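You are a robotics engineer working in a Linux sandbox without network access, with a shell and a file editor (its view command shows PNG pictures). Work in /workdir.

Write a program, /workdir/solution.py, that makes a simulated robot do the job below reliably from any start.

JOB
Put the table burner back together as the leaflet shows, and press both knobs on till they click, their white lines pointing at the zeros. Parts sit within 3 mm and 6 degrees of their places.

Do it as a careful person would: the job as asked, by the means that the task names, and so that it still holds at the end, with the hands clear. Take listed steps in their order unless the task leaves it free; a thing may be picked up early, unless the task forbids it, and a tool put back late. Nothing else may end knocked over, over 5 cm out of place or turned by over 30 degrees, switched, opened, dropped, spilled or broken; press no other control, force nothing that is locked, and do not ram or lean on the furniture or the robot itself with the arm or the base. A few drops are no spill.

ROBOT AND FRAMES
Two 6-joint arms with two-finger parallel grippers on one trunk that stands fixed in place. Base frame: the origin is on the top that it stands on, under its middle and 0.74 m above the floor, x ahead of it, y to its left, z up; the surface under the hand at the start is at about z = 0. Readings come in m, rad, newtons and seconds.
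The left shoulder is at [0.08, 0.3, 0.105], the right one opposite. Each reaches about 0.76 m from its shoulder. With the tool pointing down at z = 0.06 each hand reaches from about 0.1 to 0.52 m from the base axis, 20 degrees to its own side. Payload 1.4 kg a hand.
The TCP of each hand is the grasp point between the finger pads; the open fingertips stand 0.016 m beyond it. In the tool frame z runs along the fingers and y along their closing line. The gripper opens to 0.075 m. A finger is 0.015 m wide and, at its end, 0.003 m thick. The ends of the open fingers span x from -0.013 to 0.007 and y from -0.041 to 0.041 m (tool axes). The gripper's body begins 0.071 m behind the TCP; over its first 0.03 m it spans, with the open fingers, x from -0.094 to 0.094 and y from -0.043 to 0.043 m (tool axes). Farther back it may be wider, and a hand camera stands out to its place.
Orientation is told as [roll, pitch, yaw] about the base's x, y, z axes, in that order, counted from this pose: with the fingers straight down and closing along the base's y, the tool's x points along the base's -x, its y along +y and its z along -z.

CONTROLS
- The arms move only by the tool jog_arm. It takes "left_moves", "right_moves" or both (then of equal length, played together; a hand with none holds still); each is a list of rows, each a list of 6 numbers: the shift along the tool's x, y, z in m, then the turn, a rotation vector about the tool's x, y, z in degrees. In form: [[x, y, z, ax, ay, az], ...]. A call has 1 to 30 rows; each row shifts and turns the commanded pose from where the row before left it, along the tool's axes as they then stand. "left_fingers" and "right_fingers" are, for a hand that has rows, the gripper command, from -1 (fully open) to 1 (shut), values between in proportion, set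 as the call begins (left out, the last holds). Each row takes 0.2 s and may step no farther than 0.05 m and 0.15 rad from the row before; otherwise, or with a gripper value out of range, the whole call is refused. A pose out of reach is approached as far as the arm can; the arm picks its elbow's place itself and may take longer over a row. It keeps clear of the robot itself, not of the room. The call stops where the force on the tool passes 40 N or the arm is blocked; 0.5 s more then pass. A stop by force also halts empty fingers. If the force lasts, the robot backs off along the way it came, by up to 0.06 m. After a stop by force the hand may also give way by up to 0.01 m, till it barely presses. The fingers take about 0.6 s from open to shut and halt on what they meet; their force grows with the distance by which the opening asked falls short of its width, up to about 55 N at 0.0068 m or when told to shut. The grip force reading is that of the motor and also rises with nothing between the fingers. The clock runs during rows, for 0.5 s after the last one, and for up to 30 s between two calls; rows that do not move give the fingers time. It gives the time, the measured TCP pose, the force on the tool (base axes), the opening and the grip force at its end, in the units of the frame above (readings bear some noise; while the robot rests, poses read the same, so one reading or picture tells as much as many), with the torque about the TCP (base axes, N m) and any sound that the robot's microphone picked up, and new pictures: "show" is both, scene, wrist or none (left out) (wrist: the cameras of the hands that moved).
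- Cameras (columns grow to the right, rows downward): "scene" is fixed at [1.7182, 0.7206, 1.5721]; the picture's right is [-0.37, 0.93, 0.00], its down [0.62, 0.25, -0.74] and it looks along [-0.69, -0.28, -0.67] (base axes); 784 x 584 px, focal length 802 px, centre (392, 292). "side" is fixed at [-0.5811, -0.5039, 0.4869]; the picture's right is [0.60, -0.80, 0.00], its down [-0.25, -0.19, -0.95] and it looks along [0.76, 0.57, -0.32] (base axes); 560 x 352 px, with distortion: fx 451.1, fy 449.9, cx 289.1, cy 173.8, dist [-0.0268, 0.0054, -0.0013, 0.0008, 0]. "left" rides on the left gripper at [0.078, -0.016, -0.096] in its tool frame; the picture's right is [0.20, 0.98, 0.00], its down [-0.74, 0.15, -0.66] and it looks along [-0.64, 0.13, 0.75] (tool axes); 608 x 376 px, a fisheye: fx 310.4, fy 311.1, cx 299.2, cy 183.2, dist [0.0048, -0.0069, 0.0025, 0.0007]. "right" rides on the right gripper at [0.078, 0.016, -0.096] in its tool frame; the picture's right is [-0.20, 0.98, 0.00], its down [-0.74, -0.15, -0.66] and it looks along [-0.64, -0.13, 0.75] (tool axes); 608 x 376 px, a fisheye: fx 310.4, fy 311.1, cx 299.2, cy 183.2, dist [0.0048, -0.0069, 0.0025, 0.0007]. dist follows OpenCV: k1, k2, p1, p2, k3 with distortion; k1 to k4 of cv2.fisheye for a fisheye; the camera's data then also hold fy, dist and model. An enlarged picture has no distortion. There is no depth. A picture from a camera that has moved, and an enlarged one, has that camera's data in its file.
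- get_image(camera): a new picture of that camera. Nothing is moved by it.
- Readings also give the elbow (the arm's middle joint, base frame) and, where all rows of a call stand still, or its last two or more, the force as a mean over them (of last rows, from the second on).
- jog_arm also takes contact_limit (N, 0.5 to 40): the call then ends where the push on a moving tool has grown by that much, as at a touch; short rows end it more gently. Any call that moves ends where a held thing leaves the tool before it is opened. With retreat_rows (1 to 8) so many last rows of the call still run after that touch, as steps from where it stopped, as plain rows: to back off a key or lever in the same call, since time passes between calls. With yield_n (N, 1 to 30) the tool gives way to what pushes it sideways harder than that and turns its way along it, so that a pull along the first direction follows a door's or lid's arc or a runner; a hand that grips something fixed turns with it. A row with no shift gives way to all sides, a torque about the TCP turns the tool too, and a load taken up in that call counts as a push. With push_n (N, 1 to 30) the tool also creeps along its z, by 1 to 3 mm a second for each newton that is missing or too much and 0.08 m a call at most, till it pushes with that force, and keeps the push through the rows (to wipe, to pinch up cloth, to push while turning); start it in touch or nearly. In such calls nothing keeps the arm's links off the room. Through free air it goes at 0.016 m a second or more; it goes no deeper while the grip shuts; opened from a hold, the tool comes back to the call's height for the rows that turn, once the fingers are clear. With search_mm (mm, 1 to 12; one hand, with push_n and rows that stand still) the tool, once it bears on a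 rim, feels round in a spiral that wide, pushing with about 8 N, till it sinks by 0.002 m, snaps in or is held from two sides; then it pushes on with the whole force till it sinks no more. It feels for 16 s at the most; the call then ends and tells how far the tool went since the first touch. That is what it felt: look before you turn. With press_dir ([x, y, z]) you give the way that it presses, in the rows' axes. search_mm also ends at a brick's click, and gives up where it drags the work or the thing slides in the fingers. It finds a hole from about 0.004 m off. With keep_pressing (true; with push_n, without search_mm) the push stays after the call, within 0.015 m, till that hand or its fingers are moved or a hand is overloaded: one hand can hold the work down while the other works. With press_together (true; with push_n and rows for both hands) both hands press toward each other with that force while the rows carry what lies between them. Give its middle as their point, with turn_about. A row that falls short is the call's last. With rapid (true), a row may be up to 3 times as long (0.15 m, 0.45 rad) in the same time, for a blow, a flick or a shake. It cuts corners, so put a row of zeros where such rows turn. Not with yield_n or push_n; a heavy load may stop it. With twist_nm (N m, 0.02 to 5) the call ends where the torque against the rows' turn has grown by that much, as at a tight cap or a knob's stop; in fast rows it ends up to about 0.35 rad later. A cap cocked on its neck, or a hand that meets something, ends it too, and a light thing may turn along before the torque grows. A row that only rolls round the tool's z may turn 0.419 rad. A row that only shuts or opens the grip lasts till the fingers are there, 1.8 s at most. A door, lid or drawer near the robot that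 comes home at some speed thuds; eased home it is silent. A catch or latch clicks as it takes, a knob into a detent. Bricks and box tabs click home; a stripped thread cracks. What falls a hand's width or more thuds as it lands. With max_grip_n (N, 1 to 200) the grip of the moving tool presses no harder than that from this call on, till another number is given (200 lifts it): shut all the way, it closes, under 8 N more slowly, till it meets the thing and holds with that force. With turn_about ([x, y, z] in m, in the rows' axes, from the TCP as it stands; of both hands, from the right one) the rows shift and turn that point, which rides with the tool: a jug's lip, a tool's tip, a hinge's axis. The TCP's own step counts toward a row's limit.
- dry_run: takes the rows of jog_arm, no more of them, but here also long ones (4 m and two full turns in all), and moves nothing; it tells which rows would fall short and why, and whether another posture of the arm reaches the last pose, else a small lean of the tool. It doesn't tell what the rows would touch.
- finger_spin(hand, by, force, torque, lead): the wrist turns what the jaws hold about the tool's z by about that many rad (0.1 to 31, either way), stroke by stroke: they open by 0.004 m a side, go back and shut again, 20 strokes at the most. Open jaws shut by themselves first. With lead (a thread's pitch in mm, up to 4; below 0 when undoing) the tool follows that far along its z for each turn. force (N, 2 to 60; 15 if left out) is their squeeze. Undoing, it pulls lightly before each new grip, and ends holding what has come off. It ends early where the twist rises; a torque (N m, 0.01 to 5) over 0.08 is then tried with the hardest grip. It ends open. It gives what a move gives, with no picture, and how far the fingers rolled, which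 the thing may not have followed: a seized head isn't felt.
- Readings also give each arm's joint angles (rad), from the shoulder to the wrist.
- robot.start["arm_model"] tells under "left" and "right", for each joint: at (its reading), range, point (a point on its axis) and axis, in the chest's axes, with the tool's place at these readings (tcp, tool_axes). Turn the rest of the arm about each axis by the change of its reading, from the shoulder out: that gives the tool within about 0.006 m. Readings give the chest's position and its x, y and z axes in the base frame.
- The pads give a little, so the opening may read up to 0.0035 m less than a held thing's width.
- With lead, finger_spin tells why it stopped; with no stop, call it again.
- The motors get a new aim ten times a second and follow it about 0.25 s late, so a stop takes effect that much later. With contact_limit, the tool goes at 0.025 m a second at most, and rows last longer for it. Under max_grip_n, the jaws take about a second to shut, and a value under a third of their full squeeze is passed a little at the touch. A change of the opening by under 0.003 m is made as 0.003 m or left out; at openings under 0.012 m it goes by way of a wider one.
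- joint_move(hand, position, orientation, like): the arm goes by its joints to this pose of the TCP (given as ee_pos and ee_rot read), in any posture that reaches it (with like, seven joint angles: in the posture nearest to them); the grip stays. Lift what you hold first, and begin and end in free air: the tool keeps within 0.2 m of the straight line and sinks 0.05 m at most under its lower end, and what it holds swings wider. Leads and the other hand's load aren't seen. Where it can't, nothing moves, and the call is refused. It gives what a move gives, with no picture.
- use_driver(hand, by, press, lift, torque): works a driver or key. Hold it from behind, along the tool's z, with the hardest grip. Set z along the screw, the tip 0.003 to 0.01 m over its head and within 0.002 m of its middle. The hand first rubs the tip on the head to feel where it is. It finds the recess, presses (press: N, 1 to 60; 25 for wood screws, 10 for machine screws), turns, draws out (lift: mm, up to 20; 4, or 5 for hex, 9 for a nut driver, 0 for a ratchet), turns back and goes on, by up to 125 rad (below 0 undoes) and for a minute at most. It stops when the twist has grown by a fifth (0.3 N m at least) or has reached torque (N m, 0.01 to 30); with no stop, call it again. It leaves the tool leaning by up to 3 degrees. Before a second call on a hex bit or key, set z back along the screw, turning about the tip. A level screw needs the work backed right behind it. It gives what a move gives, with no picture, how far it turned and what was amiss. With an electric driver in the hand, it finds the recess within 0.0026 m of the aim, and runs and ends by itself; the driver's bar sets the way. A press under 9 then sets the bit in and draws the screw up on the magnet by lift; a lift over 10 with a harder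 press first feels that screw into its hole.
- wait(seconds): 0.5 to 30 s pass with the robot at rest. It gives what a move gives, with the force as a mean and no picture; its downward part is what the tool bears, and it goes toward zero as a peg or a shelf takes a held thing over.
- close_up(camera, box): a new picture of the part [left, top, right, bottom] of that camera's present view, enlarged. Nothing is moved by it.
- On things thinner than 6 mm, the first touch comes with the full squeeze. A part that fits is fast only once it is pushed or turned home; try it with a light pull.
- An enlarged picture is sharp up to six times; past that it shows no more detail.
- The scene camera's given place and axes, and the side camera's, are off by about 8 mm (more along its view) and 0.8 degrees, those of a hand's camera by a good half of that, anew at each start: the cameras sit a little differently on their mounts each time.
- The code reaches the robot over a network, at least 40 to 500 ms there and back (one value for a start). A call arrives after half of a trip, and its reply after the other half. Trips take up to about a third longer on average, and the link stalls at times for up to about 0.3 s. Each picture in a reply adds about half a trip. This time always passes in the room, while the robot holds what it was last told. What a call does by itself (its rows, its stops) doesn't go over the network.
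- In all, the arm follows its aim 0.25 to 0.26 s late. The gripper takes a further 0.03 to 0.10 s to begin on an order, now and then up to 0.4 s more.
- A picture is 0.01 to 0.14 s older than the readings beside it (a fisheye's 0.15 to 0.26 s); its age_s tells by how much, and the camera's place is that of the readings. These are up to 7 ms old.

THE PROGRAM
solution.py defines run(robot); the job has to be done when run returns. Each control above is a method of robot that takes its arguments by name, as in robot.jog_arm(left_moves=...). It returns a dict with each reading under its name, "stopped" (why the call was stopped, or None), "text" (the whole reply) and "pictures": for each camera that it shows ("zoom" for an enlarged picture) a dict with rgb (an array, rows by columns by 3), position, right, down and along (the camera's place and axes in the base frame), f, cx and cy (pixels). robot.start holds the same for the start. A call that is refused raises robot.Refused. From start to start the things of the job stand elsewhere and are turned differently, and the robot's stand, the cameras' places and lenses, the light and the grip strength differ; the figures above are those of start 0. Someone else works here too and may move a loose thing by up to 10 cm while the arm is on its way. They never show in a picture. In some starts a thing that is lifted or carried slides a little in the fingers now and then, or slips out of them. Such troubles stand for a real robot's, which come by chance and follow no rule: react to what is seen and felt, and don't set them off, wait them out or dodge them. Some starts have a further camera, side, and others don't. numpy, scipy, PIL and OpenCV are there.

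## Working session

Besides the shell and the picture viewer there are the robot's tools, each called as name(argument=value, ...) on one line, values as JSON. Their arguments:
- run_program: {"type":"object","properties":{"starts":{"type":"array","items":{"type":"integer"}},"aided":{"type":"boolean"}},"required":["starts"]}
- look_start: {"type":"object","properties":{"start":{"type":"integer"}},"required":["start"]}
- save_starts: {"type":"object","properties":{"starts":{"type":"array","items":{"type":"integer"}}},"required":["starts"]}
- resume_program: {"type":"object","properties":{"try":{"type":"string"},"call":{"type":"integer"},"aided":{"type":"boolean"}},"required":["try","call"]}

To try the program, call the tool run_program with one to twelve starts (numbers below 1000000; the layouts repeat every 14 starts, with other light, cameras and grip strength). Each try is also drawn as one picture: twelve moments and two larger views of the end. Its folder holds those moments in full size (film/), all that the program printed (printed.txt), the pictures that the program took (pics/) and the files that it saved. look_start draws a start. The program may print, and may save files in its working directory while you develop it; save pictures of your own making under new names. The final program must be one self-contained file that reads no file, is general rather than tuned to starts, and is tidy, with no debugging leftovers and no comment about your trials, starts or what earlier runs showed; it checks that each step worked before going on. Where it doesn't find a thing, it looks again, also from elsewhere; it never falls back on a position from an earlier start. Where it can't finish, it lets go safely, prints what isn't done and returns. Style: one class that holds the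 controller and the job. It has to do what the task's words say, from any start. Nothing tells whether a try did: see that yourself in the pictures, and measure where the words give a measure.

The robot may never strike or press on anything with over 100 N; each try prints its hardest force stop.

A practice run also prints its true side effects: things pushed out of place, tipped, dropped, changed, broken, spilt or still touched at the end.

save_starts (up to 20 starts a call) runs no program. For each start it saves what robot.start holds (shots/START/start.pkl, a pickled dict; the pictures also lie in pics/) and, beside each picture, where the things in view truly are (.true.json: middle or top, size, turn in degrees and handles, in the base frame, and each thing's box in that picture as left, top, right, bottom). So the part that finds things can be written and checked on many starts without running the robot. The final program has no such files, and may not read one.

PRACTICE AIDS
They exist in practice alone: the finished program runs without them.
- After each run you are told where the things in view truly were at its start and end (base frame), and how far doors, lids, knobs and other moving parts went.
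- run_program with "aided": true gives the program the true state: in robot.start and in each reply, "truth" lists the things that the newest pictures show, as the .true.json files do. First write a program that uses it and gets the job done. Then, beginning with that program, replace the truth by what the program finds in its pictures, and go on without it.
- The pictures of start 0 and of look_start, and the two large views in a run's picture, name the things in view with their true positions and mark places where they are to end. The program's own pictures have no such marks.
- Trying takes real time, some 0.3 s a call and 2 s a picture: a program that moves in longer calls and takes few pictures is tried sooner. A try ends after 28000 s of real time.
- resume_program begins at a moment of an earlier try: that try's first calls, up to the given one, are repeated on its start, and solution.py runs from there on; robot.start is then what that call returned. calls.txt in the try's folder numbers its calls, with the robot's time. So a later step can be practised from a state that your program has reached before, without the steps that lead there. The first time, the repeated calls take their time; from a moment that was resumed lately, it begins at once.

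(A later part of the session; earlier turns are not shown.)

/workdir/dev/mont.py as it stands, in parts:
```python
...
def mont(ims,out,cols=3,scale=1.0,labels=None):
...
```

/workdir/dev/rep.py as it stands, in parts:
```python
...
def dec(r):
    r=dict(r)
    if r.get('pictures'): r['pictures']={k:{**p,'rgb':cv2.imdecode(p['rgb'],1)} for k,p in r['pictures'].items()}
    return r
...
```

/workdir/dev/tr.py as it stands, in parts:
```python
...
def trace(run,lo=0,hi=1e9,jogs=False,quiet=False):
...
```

```bash
cd /workdir; cat src/i_plan.py src/j_work.py; cat dev/w_log.py dev/w_run.py dev/tr.py dev/rep.py
```

```text
    # ------------------------------------------------------------ planning

    def strain(self, arm, tool):
        """The cost of reaching a pose from straight above."""
        spare = self.spare(arm, shifted(tool, UP * HOVER))
        if spare > 0:
            spare = min(spare, self.spare(arm, tool))
        return 0.1 / spare if spare > 0 else np.inf

    def squeeze(self, arm, tool, grip, part, in_seat=False):
        """The cost of having the open hand close to other things; seats leave room for the fingertips."""
        points = hand_points(arm, grip.opening)
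        gap = self.gap(carry(tool, points[points[:, 2] < 5 * MM] if in_seat else points), part).min()
        return (5 * MM / gap) ** 2 if gap > 2 * MM else np.inf

    def holds(self, part, frame, in_seat=False):
        """For each hand and grip, the best tool pose for a part at this pose, with its cost."""
        result = []
        for arm, grip in product(self.arms, part.kind.grips):
            tools = [frame @ spin @ grip.pose for spin in part.kind.turns]
            strains = [self.strain(arm, tool) + grip.cost / 2 for tool in tools]
            best = Record(arm=arm, grip=grip, tool=None, cost=np.inf)
            for index in np.argsort(strains):
                if strains[index] < best.cost:
                    cost = strains[index] + self.squeeze(arm, tools[index], grip, part, in_seat)
                    if cost < best.cost:
                        best.tool, best.cost = tools[index], cost
            result.append(best)
        return result

    def free_spots(self, part):
        """A few poses on bare ground at which one hand can put a part down for the other."""
        places = np.array(list(product(np.arange(0.15, 0.45, 0.015), np.arange(-0.3, 0.3, 0.015), [0])))
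        reach = part.kind.radius + 12 * MM
        patch = np.array([heading(angle) * reach * share for angle in np.arange(12) * 30 * DEG
                          for share in (0.2, 0.6, 1)])
        points = (places[:, None] + patch).reshape(-1, 3)
        roughness = np.full(len(places), np.inf)
        for view in map(self.locate, self.surveys):
            local = carry(inverse(view.camera), points)
            pixels = project(view, local).reshape(len(places), -1, 2)
            seen = in_sight(view, local, self.screens(view)[:2]) & (np.linalg.norm(local, axis=1) < 0.5)
            rough = np.ptp(sample(view.tone, pixels), axis=1).max(1)
            blue = has_tint(sample(view.rgb, pixels), "blue").mean(1)
            better = seen.reshape(len(places), -1).all(1) & (blue % 1 == 0) & (rough < roughness)
            roughness[better], places[better, 2] = rough[better], TRAY_FLOOR * blue[better]
        clear = self.gap(points + UP * 10 * MM, part).reshape(len(places), -1).min(1) > 12 * MM
        bare = clear & (roughness < 0.35)
        places = np.vstack([places[bare], carry(self.burner(), [(0, -0.072, BURNER_TOP)] * int(reach < 0.05)).reshape(-1, 3)])
        spots = []
        for place in sorted(places, key=lambda place: max(np.linalg.norm(place - arm.foot) for arm in self.arms)):
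            if all(np.linalg.norm(place - other) > 45 * MM for other in spots):
                spots.append(place)
        yaws = [0] if part.kind.round else np.arange(0, part.kind.period, 30 * DEG)
        return [level_pose(place, yaw) for place in spots[:7] + [part.pose[:3, 3]] for yaw in yaws]

    def plan(self, kind):
        """The next move for a part of this kind: to a free seat or, if no hand can do that, part of the way."""
        def cheapest(picks, places):
            pick, place = min(zip(picks, places), key=lambda pair: pair[0].cost + pair[1].cost)
            return Record(arm=pick.arm, grip=pick.grip, pick=pick.tool, place=place.tool,
                          cost=pick.cost + place.cost)

        seats = self.free_seats(kind)
        parts = self.stock(kind, len(seats))
        picks = [self.holds(part, part.pose) for part in parts]
        places = [self.holds(parts[0], self.burner() @ seat, in_seat=True) for seat in seats]
        costs = np.array([[min(cheapest(pick, place).cost, 15) for place in places] for pick in picks])
        order = min(permutations(range(len(seats))), key=lambda order: costs[range(len(seats)), order].sum())
        index = np.argmin(costs[range(len(seats)), order])
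        part, seat, pick, place = parts[index], seats[order[index]], picks[index], places[order[index]]
        move = cheapest(pick, place)
        for spot in self.free_spots(part) if move.cost > 6 else ():
            between = self.holds(part, spot)
            relay = cheapest(pick, between)
            relay.cost += cheapest(between, place).cost + 1
            if relay.cost < move.cost:
                move, seat = relay, None
        if move.cost == np.inf:
            raise RuntimeError(f"no hand can take a {kind.name} to its place")
        move.part, move.seat = part, seat
        return move

    def free_seats(self, kind):
        return [seat for seat in kind.seats if not any(part.seat is seat for part in self.fitted)]

    # ------------------------------------------------------------ working

    def approach(self, arm, tool, height, opening=None):
        """Travels to at least this height over a pose, and clear of all that stands on the table."""
        stance = stance_of(arm, shifted(tool, UP * height))
        self.travel(arm, self.raised(arm, stance, self.outline(arm, opening or self.opening(arm)), 0.07), opening)

    def aim(self, move, view, spread):
        """Measures the part that is to be picked up, and gives the tool pose for its grip."""
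        part, kind = move.part, move.part.kind
        seen = sight(view, kind, part.pose, spread, self.screens(view, part), any_yaw=True)
        if seen.score < GOOD_PART:
            self.forget(part)
            raise RuntimeError(f"the {kind.name} isn't where it was seen before")
        part.pose = levelled(seen.pose)
        planned = yaw_of(move.pick @ move.hold)
        yaw = planned if kind.round else yaw_of(part.pose)
        tool = level_pose(part.pose[:3, 3], planned + wrap(yaw - planned, kind.period)) @ inverse(move.hold)
        if (abs(wrap(yaw - planned, kind.period)) > 15 * DEG
                or self.strain(move.arm, tool) + self.squeeze(move.arm, tool, move.grip, part) == np.inf):
            raise RuntimeError(f"the {kind.name} needs another grip")
        return tool

    def pick_up(self, move):
        arm, grip, kind = move.arm, move.grip, move.part.kind
        move.hold = inverse(move.pick) @ move.part.pose
        self.approach(arm, move.pick, HOVER + 15 * MM, grip.opening)
        view = self.survey(arm)
        near = [part for part in self.loose if part.kind is kind and distance(part.pose, move.part.pose) < 35 * MM]
        if not near:
            raise RuntimeError(f"another part was taken for the {kind.name}")
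        move.part = near[0]
        self.settle(arm, shifted(self.aim(move, view, spread_of((6, 6, 3), (1, 1, 4))), UP * HOVER), 2 * MM)
        tool = self.aim(move, self.look(arm, carry(move.part.pose, kind.hull)), spread_of(2.5, (1, 1, 3)))
        self.follow(arm, [shifted(tool, UP * 0.7 * HOVER)])
        if self.lower(arm, tool) > 3 * MM:
            raise RuntimeError(f"the fingers met something over the {kind.name}")
        self.set_fingers(arm, 0)
        if abs(self.opening(arm) + 0.5 * MM - grip.width) > 3.5 * MM:
            self.set_fingers(arm, grip.opening)
            raise RuntimeError(f"the fingers missed the {kind.name}")
        arm.load, arm.hold = move.part, move.hold
        arm.load.pose = tool @ move.hold
        self.forget(move.part)

    def let_go(self, arm):
        """Opens the fingers a little and lifts them off the part, which then counts as loose."""
        part, tool = arm.load, self.tool(arm)
        part.pose, arm.load = levelled(tool @ arm.hold), None
        self.loose.append(part)
        self.set_fingers(arm, self.opening(arm) + 10 * MM)
        self.follow(arm, [shifted(tool, UP * HOVER)] * 2, 10 * MM)
        self.loosen(arm)
        return part

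    def put_down(self, arm, spot):
        self.approach(arm, spot @ inverse(arm.hold), HOVER)
        self.sight_load(self.look(arm, carry(self.tool(arm) @ arm.hold, arm.load.kind.hull)))
        tool = spot @ inverse(arm.hold)
        self.settle(arm, shifted(tool, UP * 15 * MM), 2 * MM)
        self.lower(arm, shifted(tool, -UP * 5 * MM))
        self.let_go(arm)

    def seated(self, kind, seat, frame):
        """The pose of a part in its seat that is turned most like the given one."""
        place = self.burner() @ seat
        offset = yaw_of(frame) - yaw_of(place)
        return place @ level_pose((0, 0, 0), offset if kind.round else offset - wrap(offset, kind.period))

    def seating_tool(self, arm, seat, height):
        """The tool pose that has the held part this high over its seat."""
        return shifted(self.seated(arm.load.kind, seat, self.tool(arm) @ arm.hold), UP * height) @ inverse(arm.hold)

    def measure(self, arm, seat):
        """Looks at the held part and the burner, and gives the way from the seat to the part."""
        view = self.look_at_seat(arm, arm.load.kind, seat)
        self.sight_load(view)
        if not (self.sight_burner(view) or self.sight_burner(self.look(arm))):
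            raise RuntimeError("the burner can't be made out")
        return (self.tool(arm) @ arm.hold - self.burner() @ seat)[:3, 3]

    def press(self, arm, force, **options):
        """Presses straight down, and tells whether something clicked."""
        self.jog(arm, np.zeros((10, 6)), push_n=force, press_dir=(-self.tool(arm)[2, :3]).tolist(), **options)
        return any(sound in str(self.reading.get("heard")) for sound in ("snap", "click"))

    def insert(self, arm, seat):
        """Lines the held part up and sinks it into its seat, and tells whether it went home."""
        kind = arm.load.kind
        for _ in range(3):
            self.settle(arm, self.seating_tool(arm, seat, kind.depth + 5 * MM))
            if np.linalg.norm(self.measure(arm, seat)[:2]) < 1.5 * MM:
                break
        self.follow(arm, [self.seating_tool(arm, seat, kind.depth + 1.5 * MM)])
        self.lower(arm, self.seating_tool(arm, seat, kind.depth - 2.5 * MM))
        if kind is KNOB:
            return self.press(arm, 30) or self.press(arm, 30, search_mm=3)
        self.lower(arm, self.seating_tool(arm, seat, -2 * MM))
        if self.measure(arm, seat)[2] < 2.5 * MM:
            return True
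        self.press(arm, 8, search_mm=3)
        self.jog(arm, np.zeros((1, 6)))
        self.loosen(arm)
        return self.measure(arm, seat)[2] < 2.5 * MM

    def put_in(self, move):
        arm, seat, kind = move.arm, move.seat, move.part.kind
        self.approach(arm, move.place, kind.depth + 20 * MM)
        self.measure(arm, seat)
        if not any(self.insert(arm, seat) for _ in range(2)):
            raise RuntimeError(f"the {kind.name} didn't go home")
        part = self.let_go(arm)
        view = self.look_at_seat(arm, kind, seat)
        part.seat = seat
        self.forget(part)
        self.fitted.append(part)
        self.sight_burner(view)
        self.inspect(view, part)

    def inspect(self, view, part):
        place = self.seated(part.kind, part.seat, part.pose)
        seen = sight(view, part.kind, place, spread_of(2, 3), self.screens(view, part))
        return seen.score, pose_twist(inverse(place) @ seen.pose)

    def recover(self):
        """Puts back what a hand still holds, and looks after what it has lost."""
        for arm in self.arms:
            if arm.load:
                self.put_down(arm, arm.load.pose)
            if arm.lost is not None:
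                (azimuth, radius), arm.lost = stance_of(arm, arm.lost)[:2], None
                stance = (azimuth, np.clip(radius - 0.05, 0.21, 0.38), 0.15, 0, 0, 0)
                self.travel(arm, self.raised(arm, stance, self.outline(arm, FULL_OPENING), 0.13), FULL_OPENING)
                self.survey(arm)

    def fit(self, kind):
        """Fills all seats for a kind of part, trying again after each setback."""
        for _ in range(12):
            try:
                self.recover()
                move = self.plan(kind)
                self.pick_up(move)
                if move.seat is None:
                    self.put_down(move.arm, move.place @ move.hold)
                else:
                    self.put_in(move)
            except RuntimeError as setback:
                print(f"{self.robot.n} Setback: {setback}.")
                if "found" in str(setback): break
            if not self.free_seats(kind):
                return
        raise RuntimeError(f"a {kind.name} couldn't be fitted")

    def work(self):
        for arm in self.arms:
            self.calibrate(arm)
            for stance in SURVEYS[:3]:
                self.survey_from(arm, *stance)
        for kind in KINDS:
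            self.fit(kind)
        for arm in self.arms:
            self.park(arm)


import pickle as _pickle, sys as _sys, time as _time, traceback as _tb
class LogRobot:
    def __init__(s, robot):
        s._r=robot; s.start=robot.start; s.Refused=robot.Refused; s.f=open('log.pkl','wb'); s.n=0
        s._put('start',{},robot.start)
    def _put(s,name,kw,r):
        r=dict(r)
        if r.get('pictures'):
            r['pictures']={k:{**p,'rgb':cv2.imencode('.png',np.asarray(p['rgb']),[cv2.IMWRITE_PNG_COMPRESSION,1])[1]} for k,p in r['pictures'].items()}
        _pickle.dump((name,kw,r),s.f); s.f.flush()
    def __getattr__(s,name):
        def call(**kw):
            r=getattr(s._r,name)(**kw); s.n+=1; s._put(name,kw,r); return r
        return call

def run(robot):
    job=BurnerJob(LogRobot(robot))
    try: job.work()
    except Exception: print(_tb.format_exc()[-600:])
"""Replays a run with the run's own solution.py and prints a compact trace. usage: trace.py run [from] [to]"""
import sys,glob,types
from rep import *
import rep
def module(run):
    src=open(glob.glob(f'/workdir/runs/{run}/solution.py')[0]).read()
    m=types.ModuleType('m');exec(compile(src,'solution.py','exec'),m.__dict__);return m
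def f1(a): return '['+' '.join(f'{x:.1f}' for x in a)+']'
def trace(run,lo=0,hi=1e9,jogs=False,quiet=False):
    m=module(run);L=load(run);R=Replay(L);job=m.BurnerJob(R);rec=[]
    def P(*a):
        if lo<=R.n<=hi and not quiet: print(R.n,*a)
        if R.n>hi: raise End()
    last={}
    ofs=m.fit_shape
    def fs(*a,**k):
        last['fit']=f=ofs(*a,**k);return f
    m.fit_shape=fs
    def hook(name,after,before=None):
        o=getattr(job,name,None)
        if o is None: return
        def w(*a,**k):
            b=before(*a,**k) if before else None
            r=o(*a,**k);after(r,b,*a,**k);return r
        setattr(job,name,w)
    def a_jog(r,b,arm,rows,opening=None,**o):
        rd=job.reading;h=arm.hand
        odd=[f'{k}: {v}' for k,v in rd.items() if not any(k.startswith(p) for p in('left_','right_','chest','time','text','pictures','truth','stopped','head','stops so','left joints','right joints'))]
        if jogs or rd['stopped'] or odd:
            P('    jog',len(rows),o or '',f1(job.tool(arm)[:3,3]/MM),'F',rd[h+'_contact_force'],'op',rd[h+'_opening'],rd[h+'_finger_force'],(rd['stopped'] or '')[:110],str(odd)[:250] if odd else '')
    hook('jog',a_jog)
    hook('plan',lambda r,b,kind:P('PLAN',kind.name,r.arm.hand,f'cost {r.cost:.1f} w{r.grip.width/MM:.0f}','relay' if r.seat is None else '',*[(m.stance_of(r.arm,t)/[DEG,MM,MM,DEG,DEG,DEG]).round().astype(int) for t in(r.pick,r.place)],'t',job.reading['time']))
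    hook('pick_up',lambda r,b,mv:P('  picked',r,'opening',job.opening(mv.arm)))
    def a_load(r,b,v):
        r=r is not False
        f=last['fit'];last['load']=f'load {f.score:.2f}/{f.count} d{f1(pose_twist(v.arm.hold@inverse(b))/U)}' if r else f'load LOST {f.score:.2f}'
        rec.append(Record(n=R.n,what='load',view=v,kind=v.arm.load.kind.name,pose=f.pose,ok=r,score=f.score))
        if not r: P(last['load'])
    hook('sight_load',a_load,lambda v:v.arm.hold)
    def a_b(r,b,v):
        f=last['fit'];g=inverse(v.camera)@job.burner()
        last['b']=f'burner {"" if r else "FAIL "}{f.score:.2f}/{f.count} d{f1((pose_twist(inverse(v.tool)@g@inverse(b)@v.tool)/U)[:3])}'
        rec.append(Record(n=R.n,what='burner',view=v,pose=g,ok=r,score=f.score,fitted=[(p.kind.name,p.seat) for p in job.fitted],held=bool(v.arm.load)))
        if not v.arm.load: P('  ',last['b'])
    hook('sight_burner',a_b,lambda v:inverse(v.camera)@job.burner())
    hook('measure',lambda r,b,*a,**k:P('  off',f1(r/MM) if r is not None else None,last['load'],last.get('b')))
    hook('inspect',lambda r,b,v,p:P('  inspect',p.kind.name,*((round(r[0],2),f1(r[1]/U)) if isinstance(r,tuple) else (r,))))
    osi=m.sight
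    def si(*a,**k):
        last['sight']=r=osi(*a,**k);return r
    m.sight=si
    hook('aim',lambda r,b,mv,v,sp:P(f"  aim {last['sight'].score:.2f}",f1((mv.part.pose-b)[:3,3]/MM),'z',round(mv.part.pose[2,3]/MM,1)),lambda mv,v,sp:mv.part.pose)
    m.print=lambda *a:P('PRINT',*a)
    try: job.work()
    except End as e: pass
    except RuntimeError as e: print('END',R.n,e)
    return job,rec,L
if __name__=='__main__':
    a=sys.argv[1:];j='-j' in a;a=[x for x in a if x!='-j']
    trace(a[0],*map(int,a[1:]),jogs=j)
from sol import *
import pickle,glob,time
from mont import mont
np.set_printoptions(linewidth=200,suppress=True,precision=2)
U=spread_of(1,1)
def load(run):
    f=open(glob.glob(f'/workdir/runs/{run}/log.pkl')[0],'rb');L=[]
    while True:
        try: L.append(pickle.load(f))
        except Exception: break
    return L
def dec(r):
    r=dict(r)
    if r.get('pictures'): r['pictures']={k:{**p,'rgb':cv2.imdecode(p['rgb'],1)} for k,p in r['pictures'].items()}
    return r
class End(BaseException): pass
class Replay:
    """Answers pictures in order; every jog between pictures is answered loosely."""
    Refused=KeyError
    def __init__(s,L): s.L=L;s.n=0;s.start=dec(L[0][2])
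    def __getattr__(s,name):
        def call(**kw):
            s.n+=1
            if s.n>=len(s.L) or s.L[s.n][0]!=name: raise End(s.n,name)
            return dec(s.L[s.n][2])
        return call
def view_at(job,L,i):
    name,kw,r=L[i];j=i
    while L[j][0] not in('jog_arm','start'): j-=1
    job.reading=L[j][2];arm=[a for a in job.arms if a.hand==kw['camera']][0]
    view=make_view(list(dec(r)['pictures'].values())[0])
    view.arm, view.opening, view.joints = arm, job.opening(arm), joints_of(arm, job.read_tool(arm))
    view.mount = pose(arm.mount[:3,3],(inverse(job.read_tool(arm)) @ view.read)[:3,:3])
    return job.locate(view)
def draw(view,items,im=None,scale=1):
    im=cv2.resize(view.rgb,None,fx=scale,fy=scale,interpolation=cv2.INTER_CUBIC) if im is None else im
    for model,frame,col,*label in items:
        p,_=visible_edges(view,model,frame)
        for u,v in (project(view,p)+.5)*scale-.5: cv2.circle(im,(int(round(u)),int(round(v))),0 if scale==1 else 1,col,-1)
        if label:
            u,v=project(view,frame[:3,3])*scale;cv2.putText(im,label[0],(int(u)-25,int(v)),0,.4,(255,255,0),1,cv2.LINE_AA)
    return im
```

```bash
cd /workdir; ls runs; ls runs/010_start1; for s in 1 3 5 7 9 13; do echo == $s; head -c 1500 runs/010_start$s/printed.txt; done; cat dev/mont.py; cat dev/lay.py; cat dev/fake.py | head -80
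```

```text
002_start13
003_start13
004_start13
005_start13
006_start2
006_start7
007_start2
008_start1
008_start4
008_start9
009_start13
009_start2
010_start0
010_start1
010_start13
010_start3
010_start5
010_start6
010_start7
010_start9
calls.txt
film
film.png
log.pkl
pics
printed.txt
solution.py
== 1
172 Setback: the large flame crown isn't where it was seen before.
187 Setback: the fingers met something over the large flame crown.
196 Setback: the fingers met something over the large flame crown.
205 Setback: the fingers met something over the large flame crown.
214 Setback: the fingers met something over the large flame crown.
223 Setback: the fingers met something over the large flame crown.
232 Setback: the fingers met something over the large flame crown.
241 Setback: the fingers met something over the large flame crown.
250 Setback: the fingers met something over the large flame crown.
259 Setback: the fingers met something over the large flame crown.
268 Setback: the fingers met something over the large flame crown.
277 Setback: the fingers met something over the large flame crown.
Traceback (most recent call last):
  File "solution.py", line 1344, in run
    try: job.work()
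         ~~~~~~~~^^
  File "solution.py", line 1322, in work
    self.fit(kind)
    ~~~~~~~~^^^^^^
  File "solution.py", line 1314, in fit
    raise RuntimeError(f"a {kind.name} couldn't be fitted")
RuntimeError: a large flame crown couldn't be fitted

== 3
76 Setback: the drip ring isn't where it was seen before.
96 Setback: the drip ring can't be made out in the hand.
115 Setback: the drip ring slipped out of the left hand.
127 Setback: the fingers met something over the drip ring.
136 Setback: the fingers met something over the drip ring.
145 Setback: the fingers met something over the drip ring.
154 Setback: the fingers met something over the drip ring.
163 Setback: the fingers met something over the drip ring.
172 Setback: the fingers met something over the drip ring.
181 Setback: the fingers met something over the drip ring.
190 Setback: the fingers met something over the drip ring.
200 Setback: the fingers met something over the drip ring.
Traceback (most recent call last):
  File "solution.py", line 1344, in run
    try: job.work()
         ~~~~~~~~^^
  File "solution.py", line 1322, in work
    self.fit(kind)
    ~~~~~~~~^^^^^^
  File "solution.py", line 1314, in fit
    raise RuntimeError(f"a {kind.name} couldn't be fitted")
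RuntimeError: a drip ring couldn't be fitted

== 5
== 7
269 Setback: the pan support slipped out of the right hand.
332 Setback: a pan support wasn't found.
Traceback (most recent call last):
  File "solution.py", line 1344, in run
    try: job.work()
         ~~~~~~~~^^
  File "solution.py", line 1322, in work
    self.fit(kind)
    ~~~~~~~~^^^^^^
  File "solution.py", line 1314, in fit
    raise RuntimeError(f"a {kind.name} couldn't be fitted")
RuntimeError: a pan support couldn't be fitted

== 9
466 Setback: the knob didn't go home.
== 13
274 Setback: the small burner cap isn't where it was seen before.
316 Setback: the small burner cap didn't go home.
428 Setback: the knob isn't where it was seen before.
437 Setback: the knob isn't where it was seen before.
446 Setback: the knob isn't where it was seen before.
455 Setback: the knob isn't where it was seen before.
464 Setback: the knob isn't where it was seen before.
473 Setback: the knob isn't where it was seen before.
482 Setback: the knob isn't where it was seen before.
491 Setback: the knob isn't where it was seen before.
500 Setback: the knob isn't where it was seen before.
509 Setback: the knob isn't where it was seen before.
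519 Setback: the knob isn't where it was seen before.
Traceback (most recent call last):
  File "solution.py", line 1344, in run
    try: job.work()
         ~~~~~~~~^^
  File "solution.py", line 1322, in work
    self.fit(kind)
    ~~~~~~~~^^^^^^
  File "solution.py", line 1314, in fit
    raise RuntimeError(f"a {kind.name} couldn't be fitted")
RuntimeError: a knob couldn't be fitted

import sys,glob
from PIL import Image,ImageDraw
import numpy as np
def mont(ims,out,cols=3,scale=1.0,labels=None):
    ims=[Image.open(i) if isinstance(i,str) else Image.fromarray(i) if isinstance(i,np.ndarray) else i for i in ims]
    ims=[i.convert('RGB').resize((int(i.width*scale),int(i.height*scale)),Image.LANCZOS) for i in ims]
    w=max(i.width for i in ims);h=max(i.height for i in ims)
    cols=min(cols,len(ims))
    W=Image.new('RGB',(w*cols,h*((len(ims)+cols-1)//cols)))
    for k,im in enumerate(ims):
        if labels: ImageDraw.Draw(im).text((3,3),str(labels[k]),fill=(255,255,0))
        W.paste(im,((k%cols)*w,(k//cols)*h))
    W.save(out)
if __name__=='__main__':
    out,cols,scale=sys.argv[1],int(sys.argv[2]),float(sys.argv[3])
    fs=sys.argv[4:]
    mont(fs,out,cols,scale,[f.split('/')[-1] for f in fs])
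import pickle,json,glob
import numpy as np
def layout(s):
    things=[]
    for f in glob.glob(f'/workdir/shots/{s}/**/*.true.json',recursive=True):
        for t in json.load(open(f))['things']:
            if not any(u['name']==t['name'] and np.allclose(u['centre'],t['centre'],atol=2e-3) for u in things): things.append(t)
    return things
def start(s): return pickle.load(open(f'/workdir/shots/{s}/start.pkl','rb'))
if __name__=='__main__':
    for s in range(14):
        T=layout(s)
        out=[]
        for t in sorted(T,key=lambda t:(t['centre'][1]<0,t['name'])):
            n=''.join(w[:2] for w in t['name'].split())
            c=t['centre']
            out.append(f"{n}({c[0]:.2f},{c[1]:.2f}"+(f",{t['yaw']:.0f}" if n in('tabu','pasu','gakn','lebutr','ributr') else '')+")")
        print(s,len(T),' '.join(out))
    print({t['name']:t['size'] for t in T})
from sol import *
import lay
class Fake:
    Refused=KeyError
    def __init__(s,n):
        s.start=lay.start(n);s.r={k:v for k,v in s.start.items() if k!='pictures'};s.r['stopped']=None;s.r['text']='';s.rows=0;s.calls=0
    def jog_arm(s,**kw):
        s.r=dict(s.r);s.calls+=1
        for h in('left','right'):
            if h+'_moves' not in kw: continue
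            T=pose(s.r[h+'_ee_pos'],Rotation.from_euler('xyz',s.r[h+'_ee_rot']).as_matrix()@TOOL_DOWN)
            assert 1<=len(kw[h+'_moves'])<=30
            for row in np.array(kw[h+'_moves']):
                assert np.linalg.norm(row[:3])<.05 and np.linalg.norm(row[3:])*DEG<.15,row
                T=T@twist_pose(row*[1,1,1,DEG,DEG,DEG]);s.rows+=1
            s.r[h+'_ee_pos']=T[:3,3];s.r[h+'_ee_rot']=Rotation.from_matrix(T[:3,:3]@TOOL_DOWN).as_euler('xyz')
            if h+'_fingers' in kw: s.r[h+'_opening']=(1-kw[h+'_fingers'])/2*.075
        return s.r
```

View /workdir/start0/pics/000_scene.png

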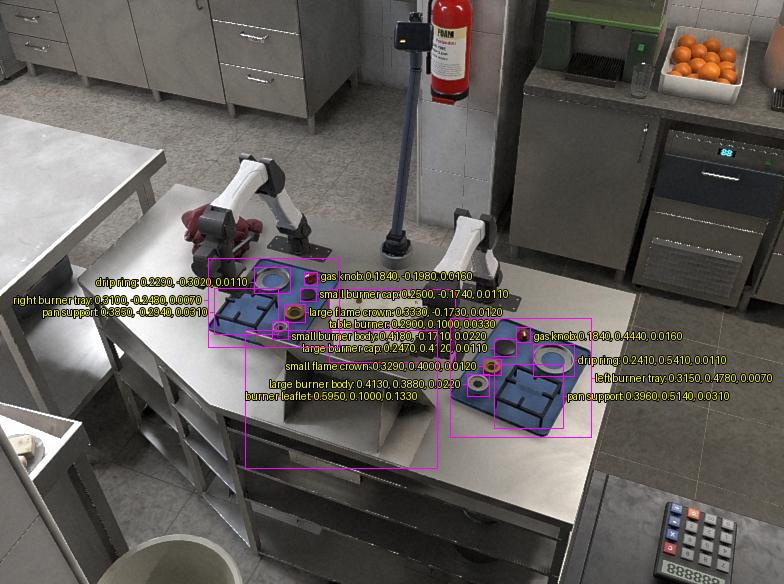

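```bash
cd /workdir/dev; cat > a1.py <<'EOF'
from tr import *
import sys
run=sys.argv[1];lo,hi=int(sys.argv[2]),int(sys.argv[3])
job,rec,L=trace(run,lo,hi,jogs=True)
ims=[];lab=[]
for i in range(lo,min(hi,len(L))):
    if L[i][0] in('get_image','close_up'):
        ims.append(list(dec(L[i][2])['pictures'].values())[0]['rgb']);lab.append(i)
mont(ims[:12],'/workdir/dev/o.png',3,float(sys.argv[4]) if len(sys.argv)>4 else .8,lab)
EOF
time python a1.py 010_start1 165 190 | cut -c1-220
```

```text
165    burner 0.66/252 d[-0.4 0.1 0.3]
165   inspect small burner body 0.58 [0.4 -0.3 -0.9 -0.1 0.5 -0.0]
165 PLAN large flame crown right cost 2.3 w58  [  9 343  26   6 -16 -68] [ 47 471  87  17  -1  -3] t 273.7
166     jog 30  [357.5 -114.4 103.2] F [-3.9, -2.4, -1.4] op 0.0728 0.2  
167     jog 24  [399.1 -244.3 97.6] F [0.2, 0.5, 0.5] op 0.0728 0.1  
168     jog 3  [398.9 -244.7 86.5] F [-0.3, -0.2, 1.3] op 0.0728 0.1  
169   aim 0.59 [0.1 -0.5 -0.4] z 5.4
170     jog 4  [396.1 -249.0 53.4] F [0.3, 1.0, 1.3] op 0.0728 0.0  
171     jog 2  [397.4 -248.1 51.2] F [-0.7, -0.1, 0.5] op 0.0728 0.0  
172 PRINT 172 Setback: the large flame crown isn't where it was seen before.
173     jog 4  [398.3 -247.6 94.1] F [0.0, -0.1, -1.1] op 0.0728 0.0  
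174     jog 22  [355.5 -350.1 170.2] F [3.4, 0.4, 1.5] op 0.0136 0.1  
175     jog 2  [355.1 -351.7 167.9] F [1.9, 0.4, -0.4] op 0.0136 0.0  
177     jog 12  [251.3 -390.4 159.8] F [1.9, -0.7, 0.7] op 0.0136 0.0  
178     jog 2  [250.7 -389.7 160.5] F [-0.3, 0.2, -1.0] op 0.0136 0.0  
179 PLAN large flame crown right cost 3.0 w58  [  1 403  24  16  -5 -16] [ 47 471  87  17  -1  -3] t 308.6
180     jog 11  [463.2 -290.4 98.1] F [-2.4, -0.8, -1.0] op 0.0731 0.1  
181     jog 3  [460.8 -290.9 85.9] F [-1.7, -0.4, -0.5] op 0.0731 0.1  
182   aim 0.58 [0.1 -0.1 -0.0] z 3.0
183     jog 4  [457.8 -293.5 65.1] F [-5.0, 4.6, 30.8] op 0.0728 0.0  
184     jog 3  [459.5 -293.1 72.9] F [-1.1, 3.4, 17.0] op 0.0728 0.1 stopped in row 2 (right hand): the force on the tool passed its limit at 47 N (the readings are from after the 
185   aim 0.66 [-1.8 -1.1 -0.8] z 2.2
186     jog 2  [457.3 -293.9 65.1] F [-1.3, 4.0, 12.2] op 0.0728 0.1 stopped in row 2 (right hand): the force on the tool passed its limit at 58 N (the readings are from after the 
187     jog 9 {'contact_limit': 9} [456.9 -293.6 73.4] F [-4.6, 0.1, 1.8] op 0.0731 0.0 stopped in row 3 (right hand): the force on the tool changed by as much as was asked; the commanded pose now l 
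187 PRINT 187 Setback: the fingers met something over the large flame crown.
187 PLAN large flame crown right cost 2.7 w58  [  1 398  24  17   0  -1] [ 47 471  87  17  -1  -3] t 323.2
188     jog 2  [456.5 -293.4 93.6] F [0.1, -0.3, -1.1] op 0.0731 0.0  
189     jog 4  [458.6 -295.5 99.2] F [1.9, 0.6, -0.2] op 0.0731 0.1  
190     jog 3  [457.5 -294.8 85.7] F [0.4, -0.4, 0.8] op 0.0731 0.1  
real	0m38.400s
user	0m38.676s
sys	0m0.704s
```

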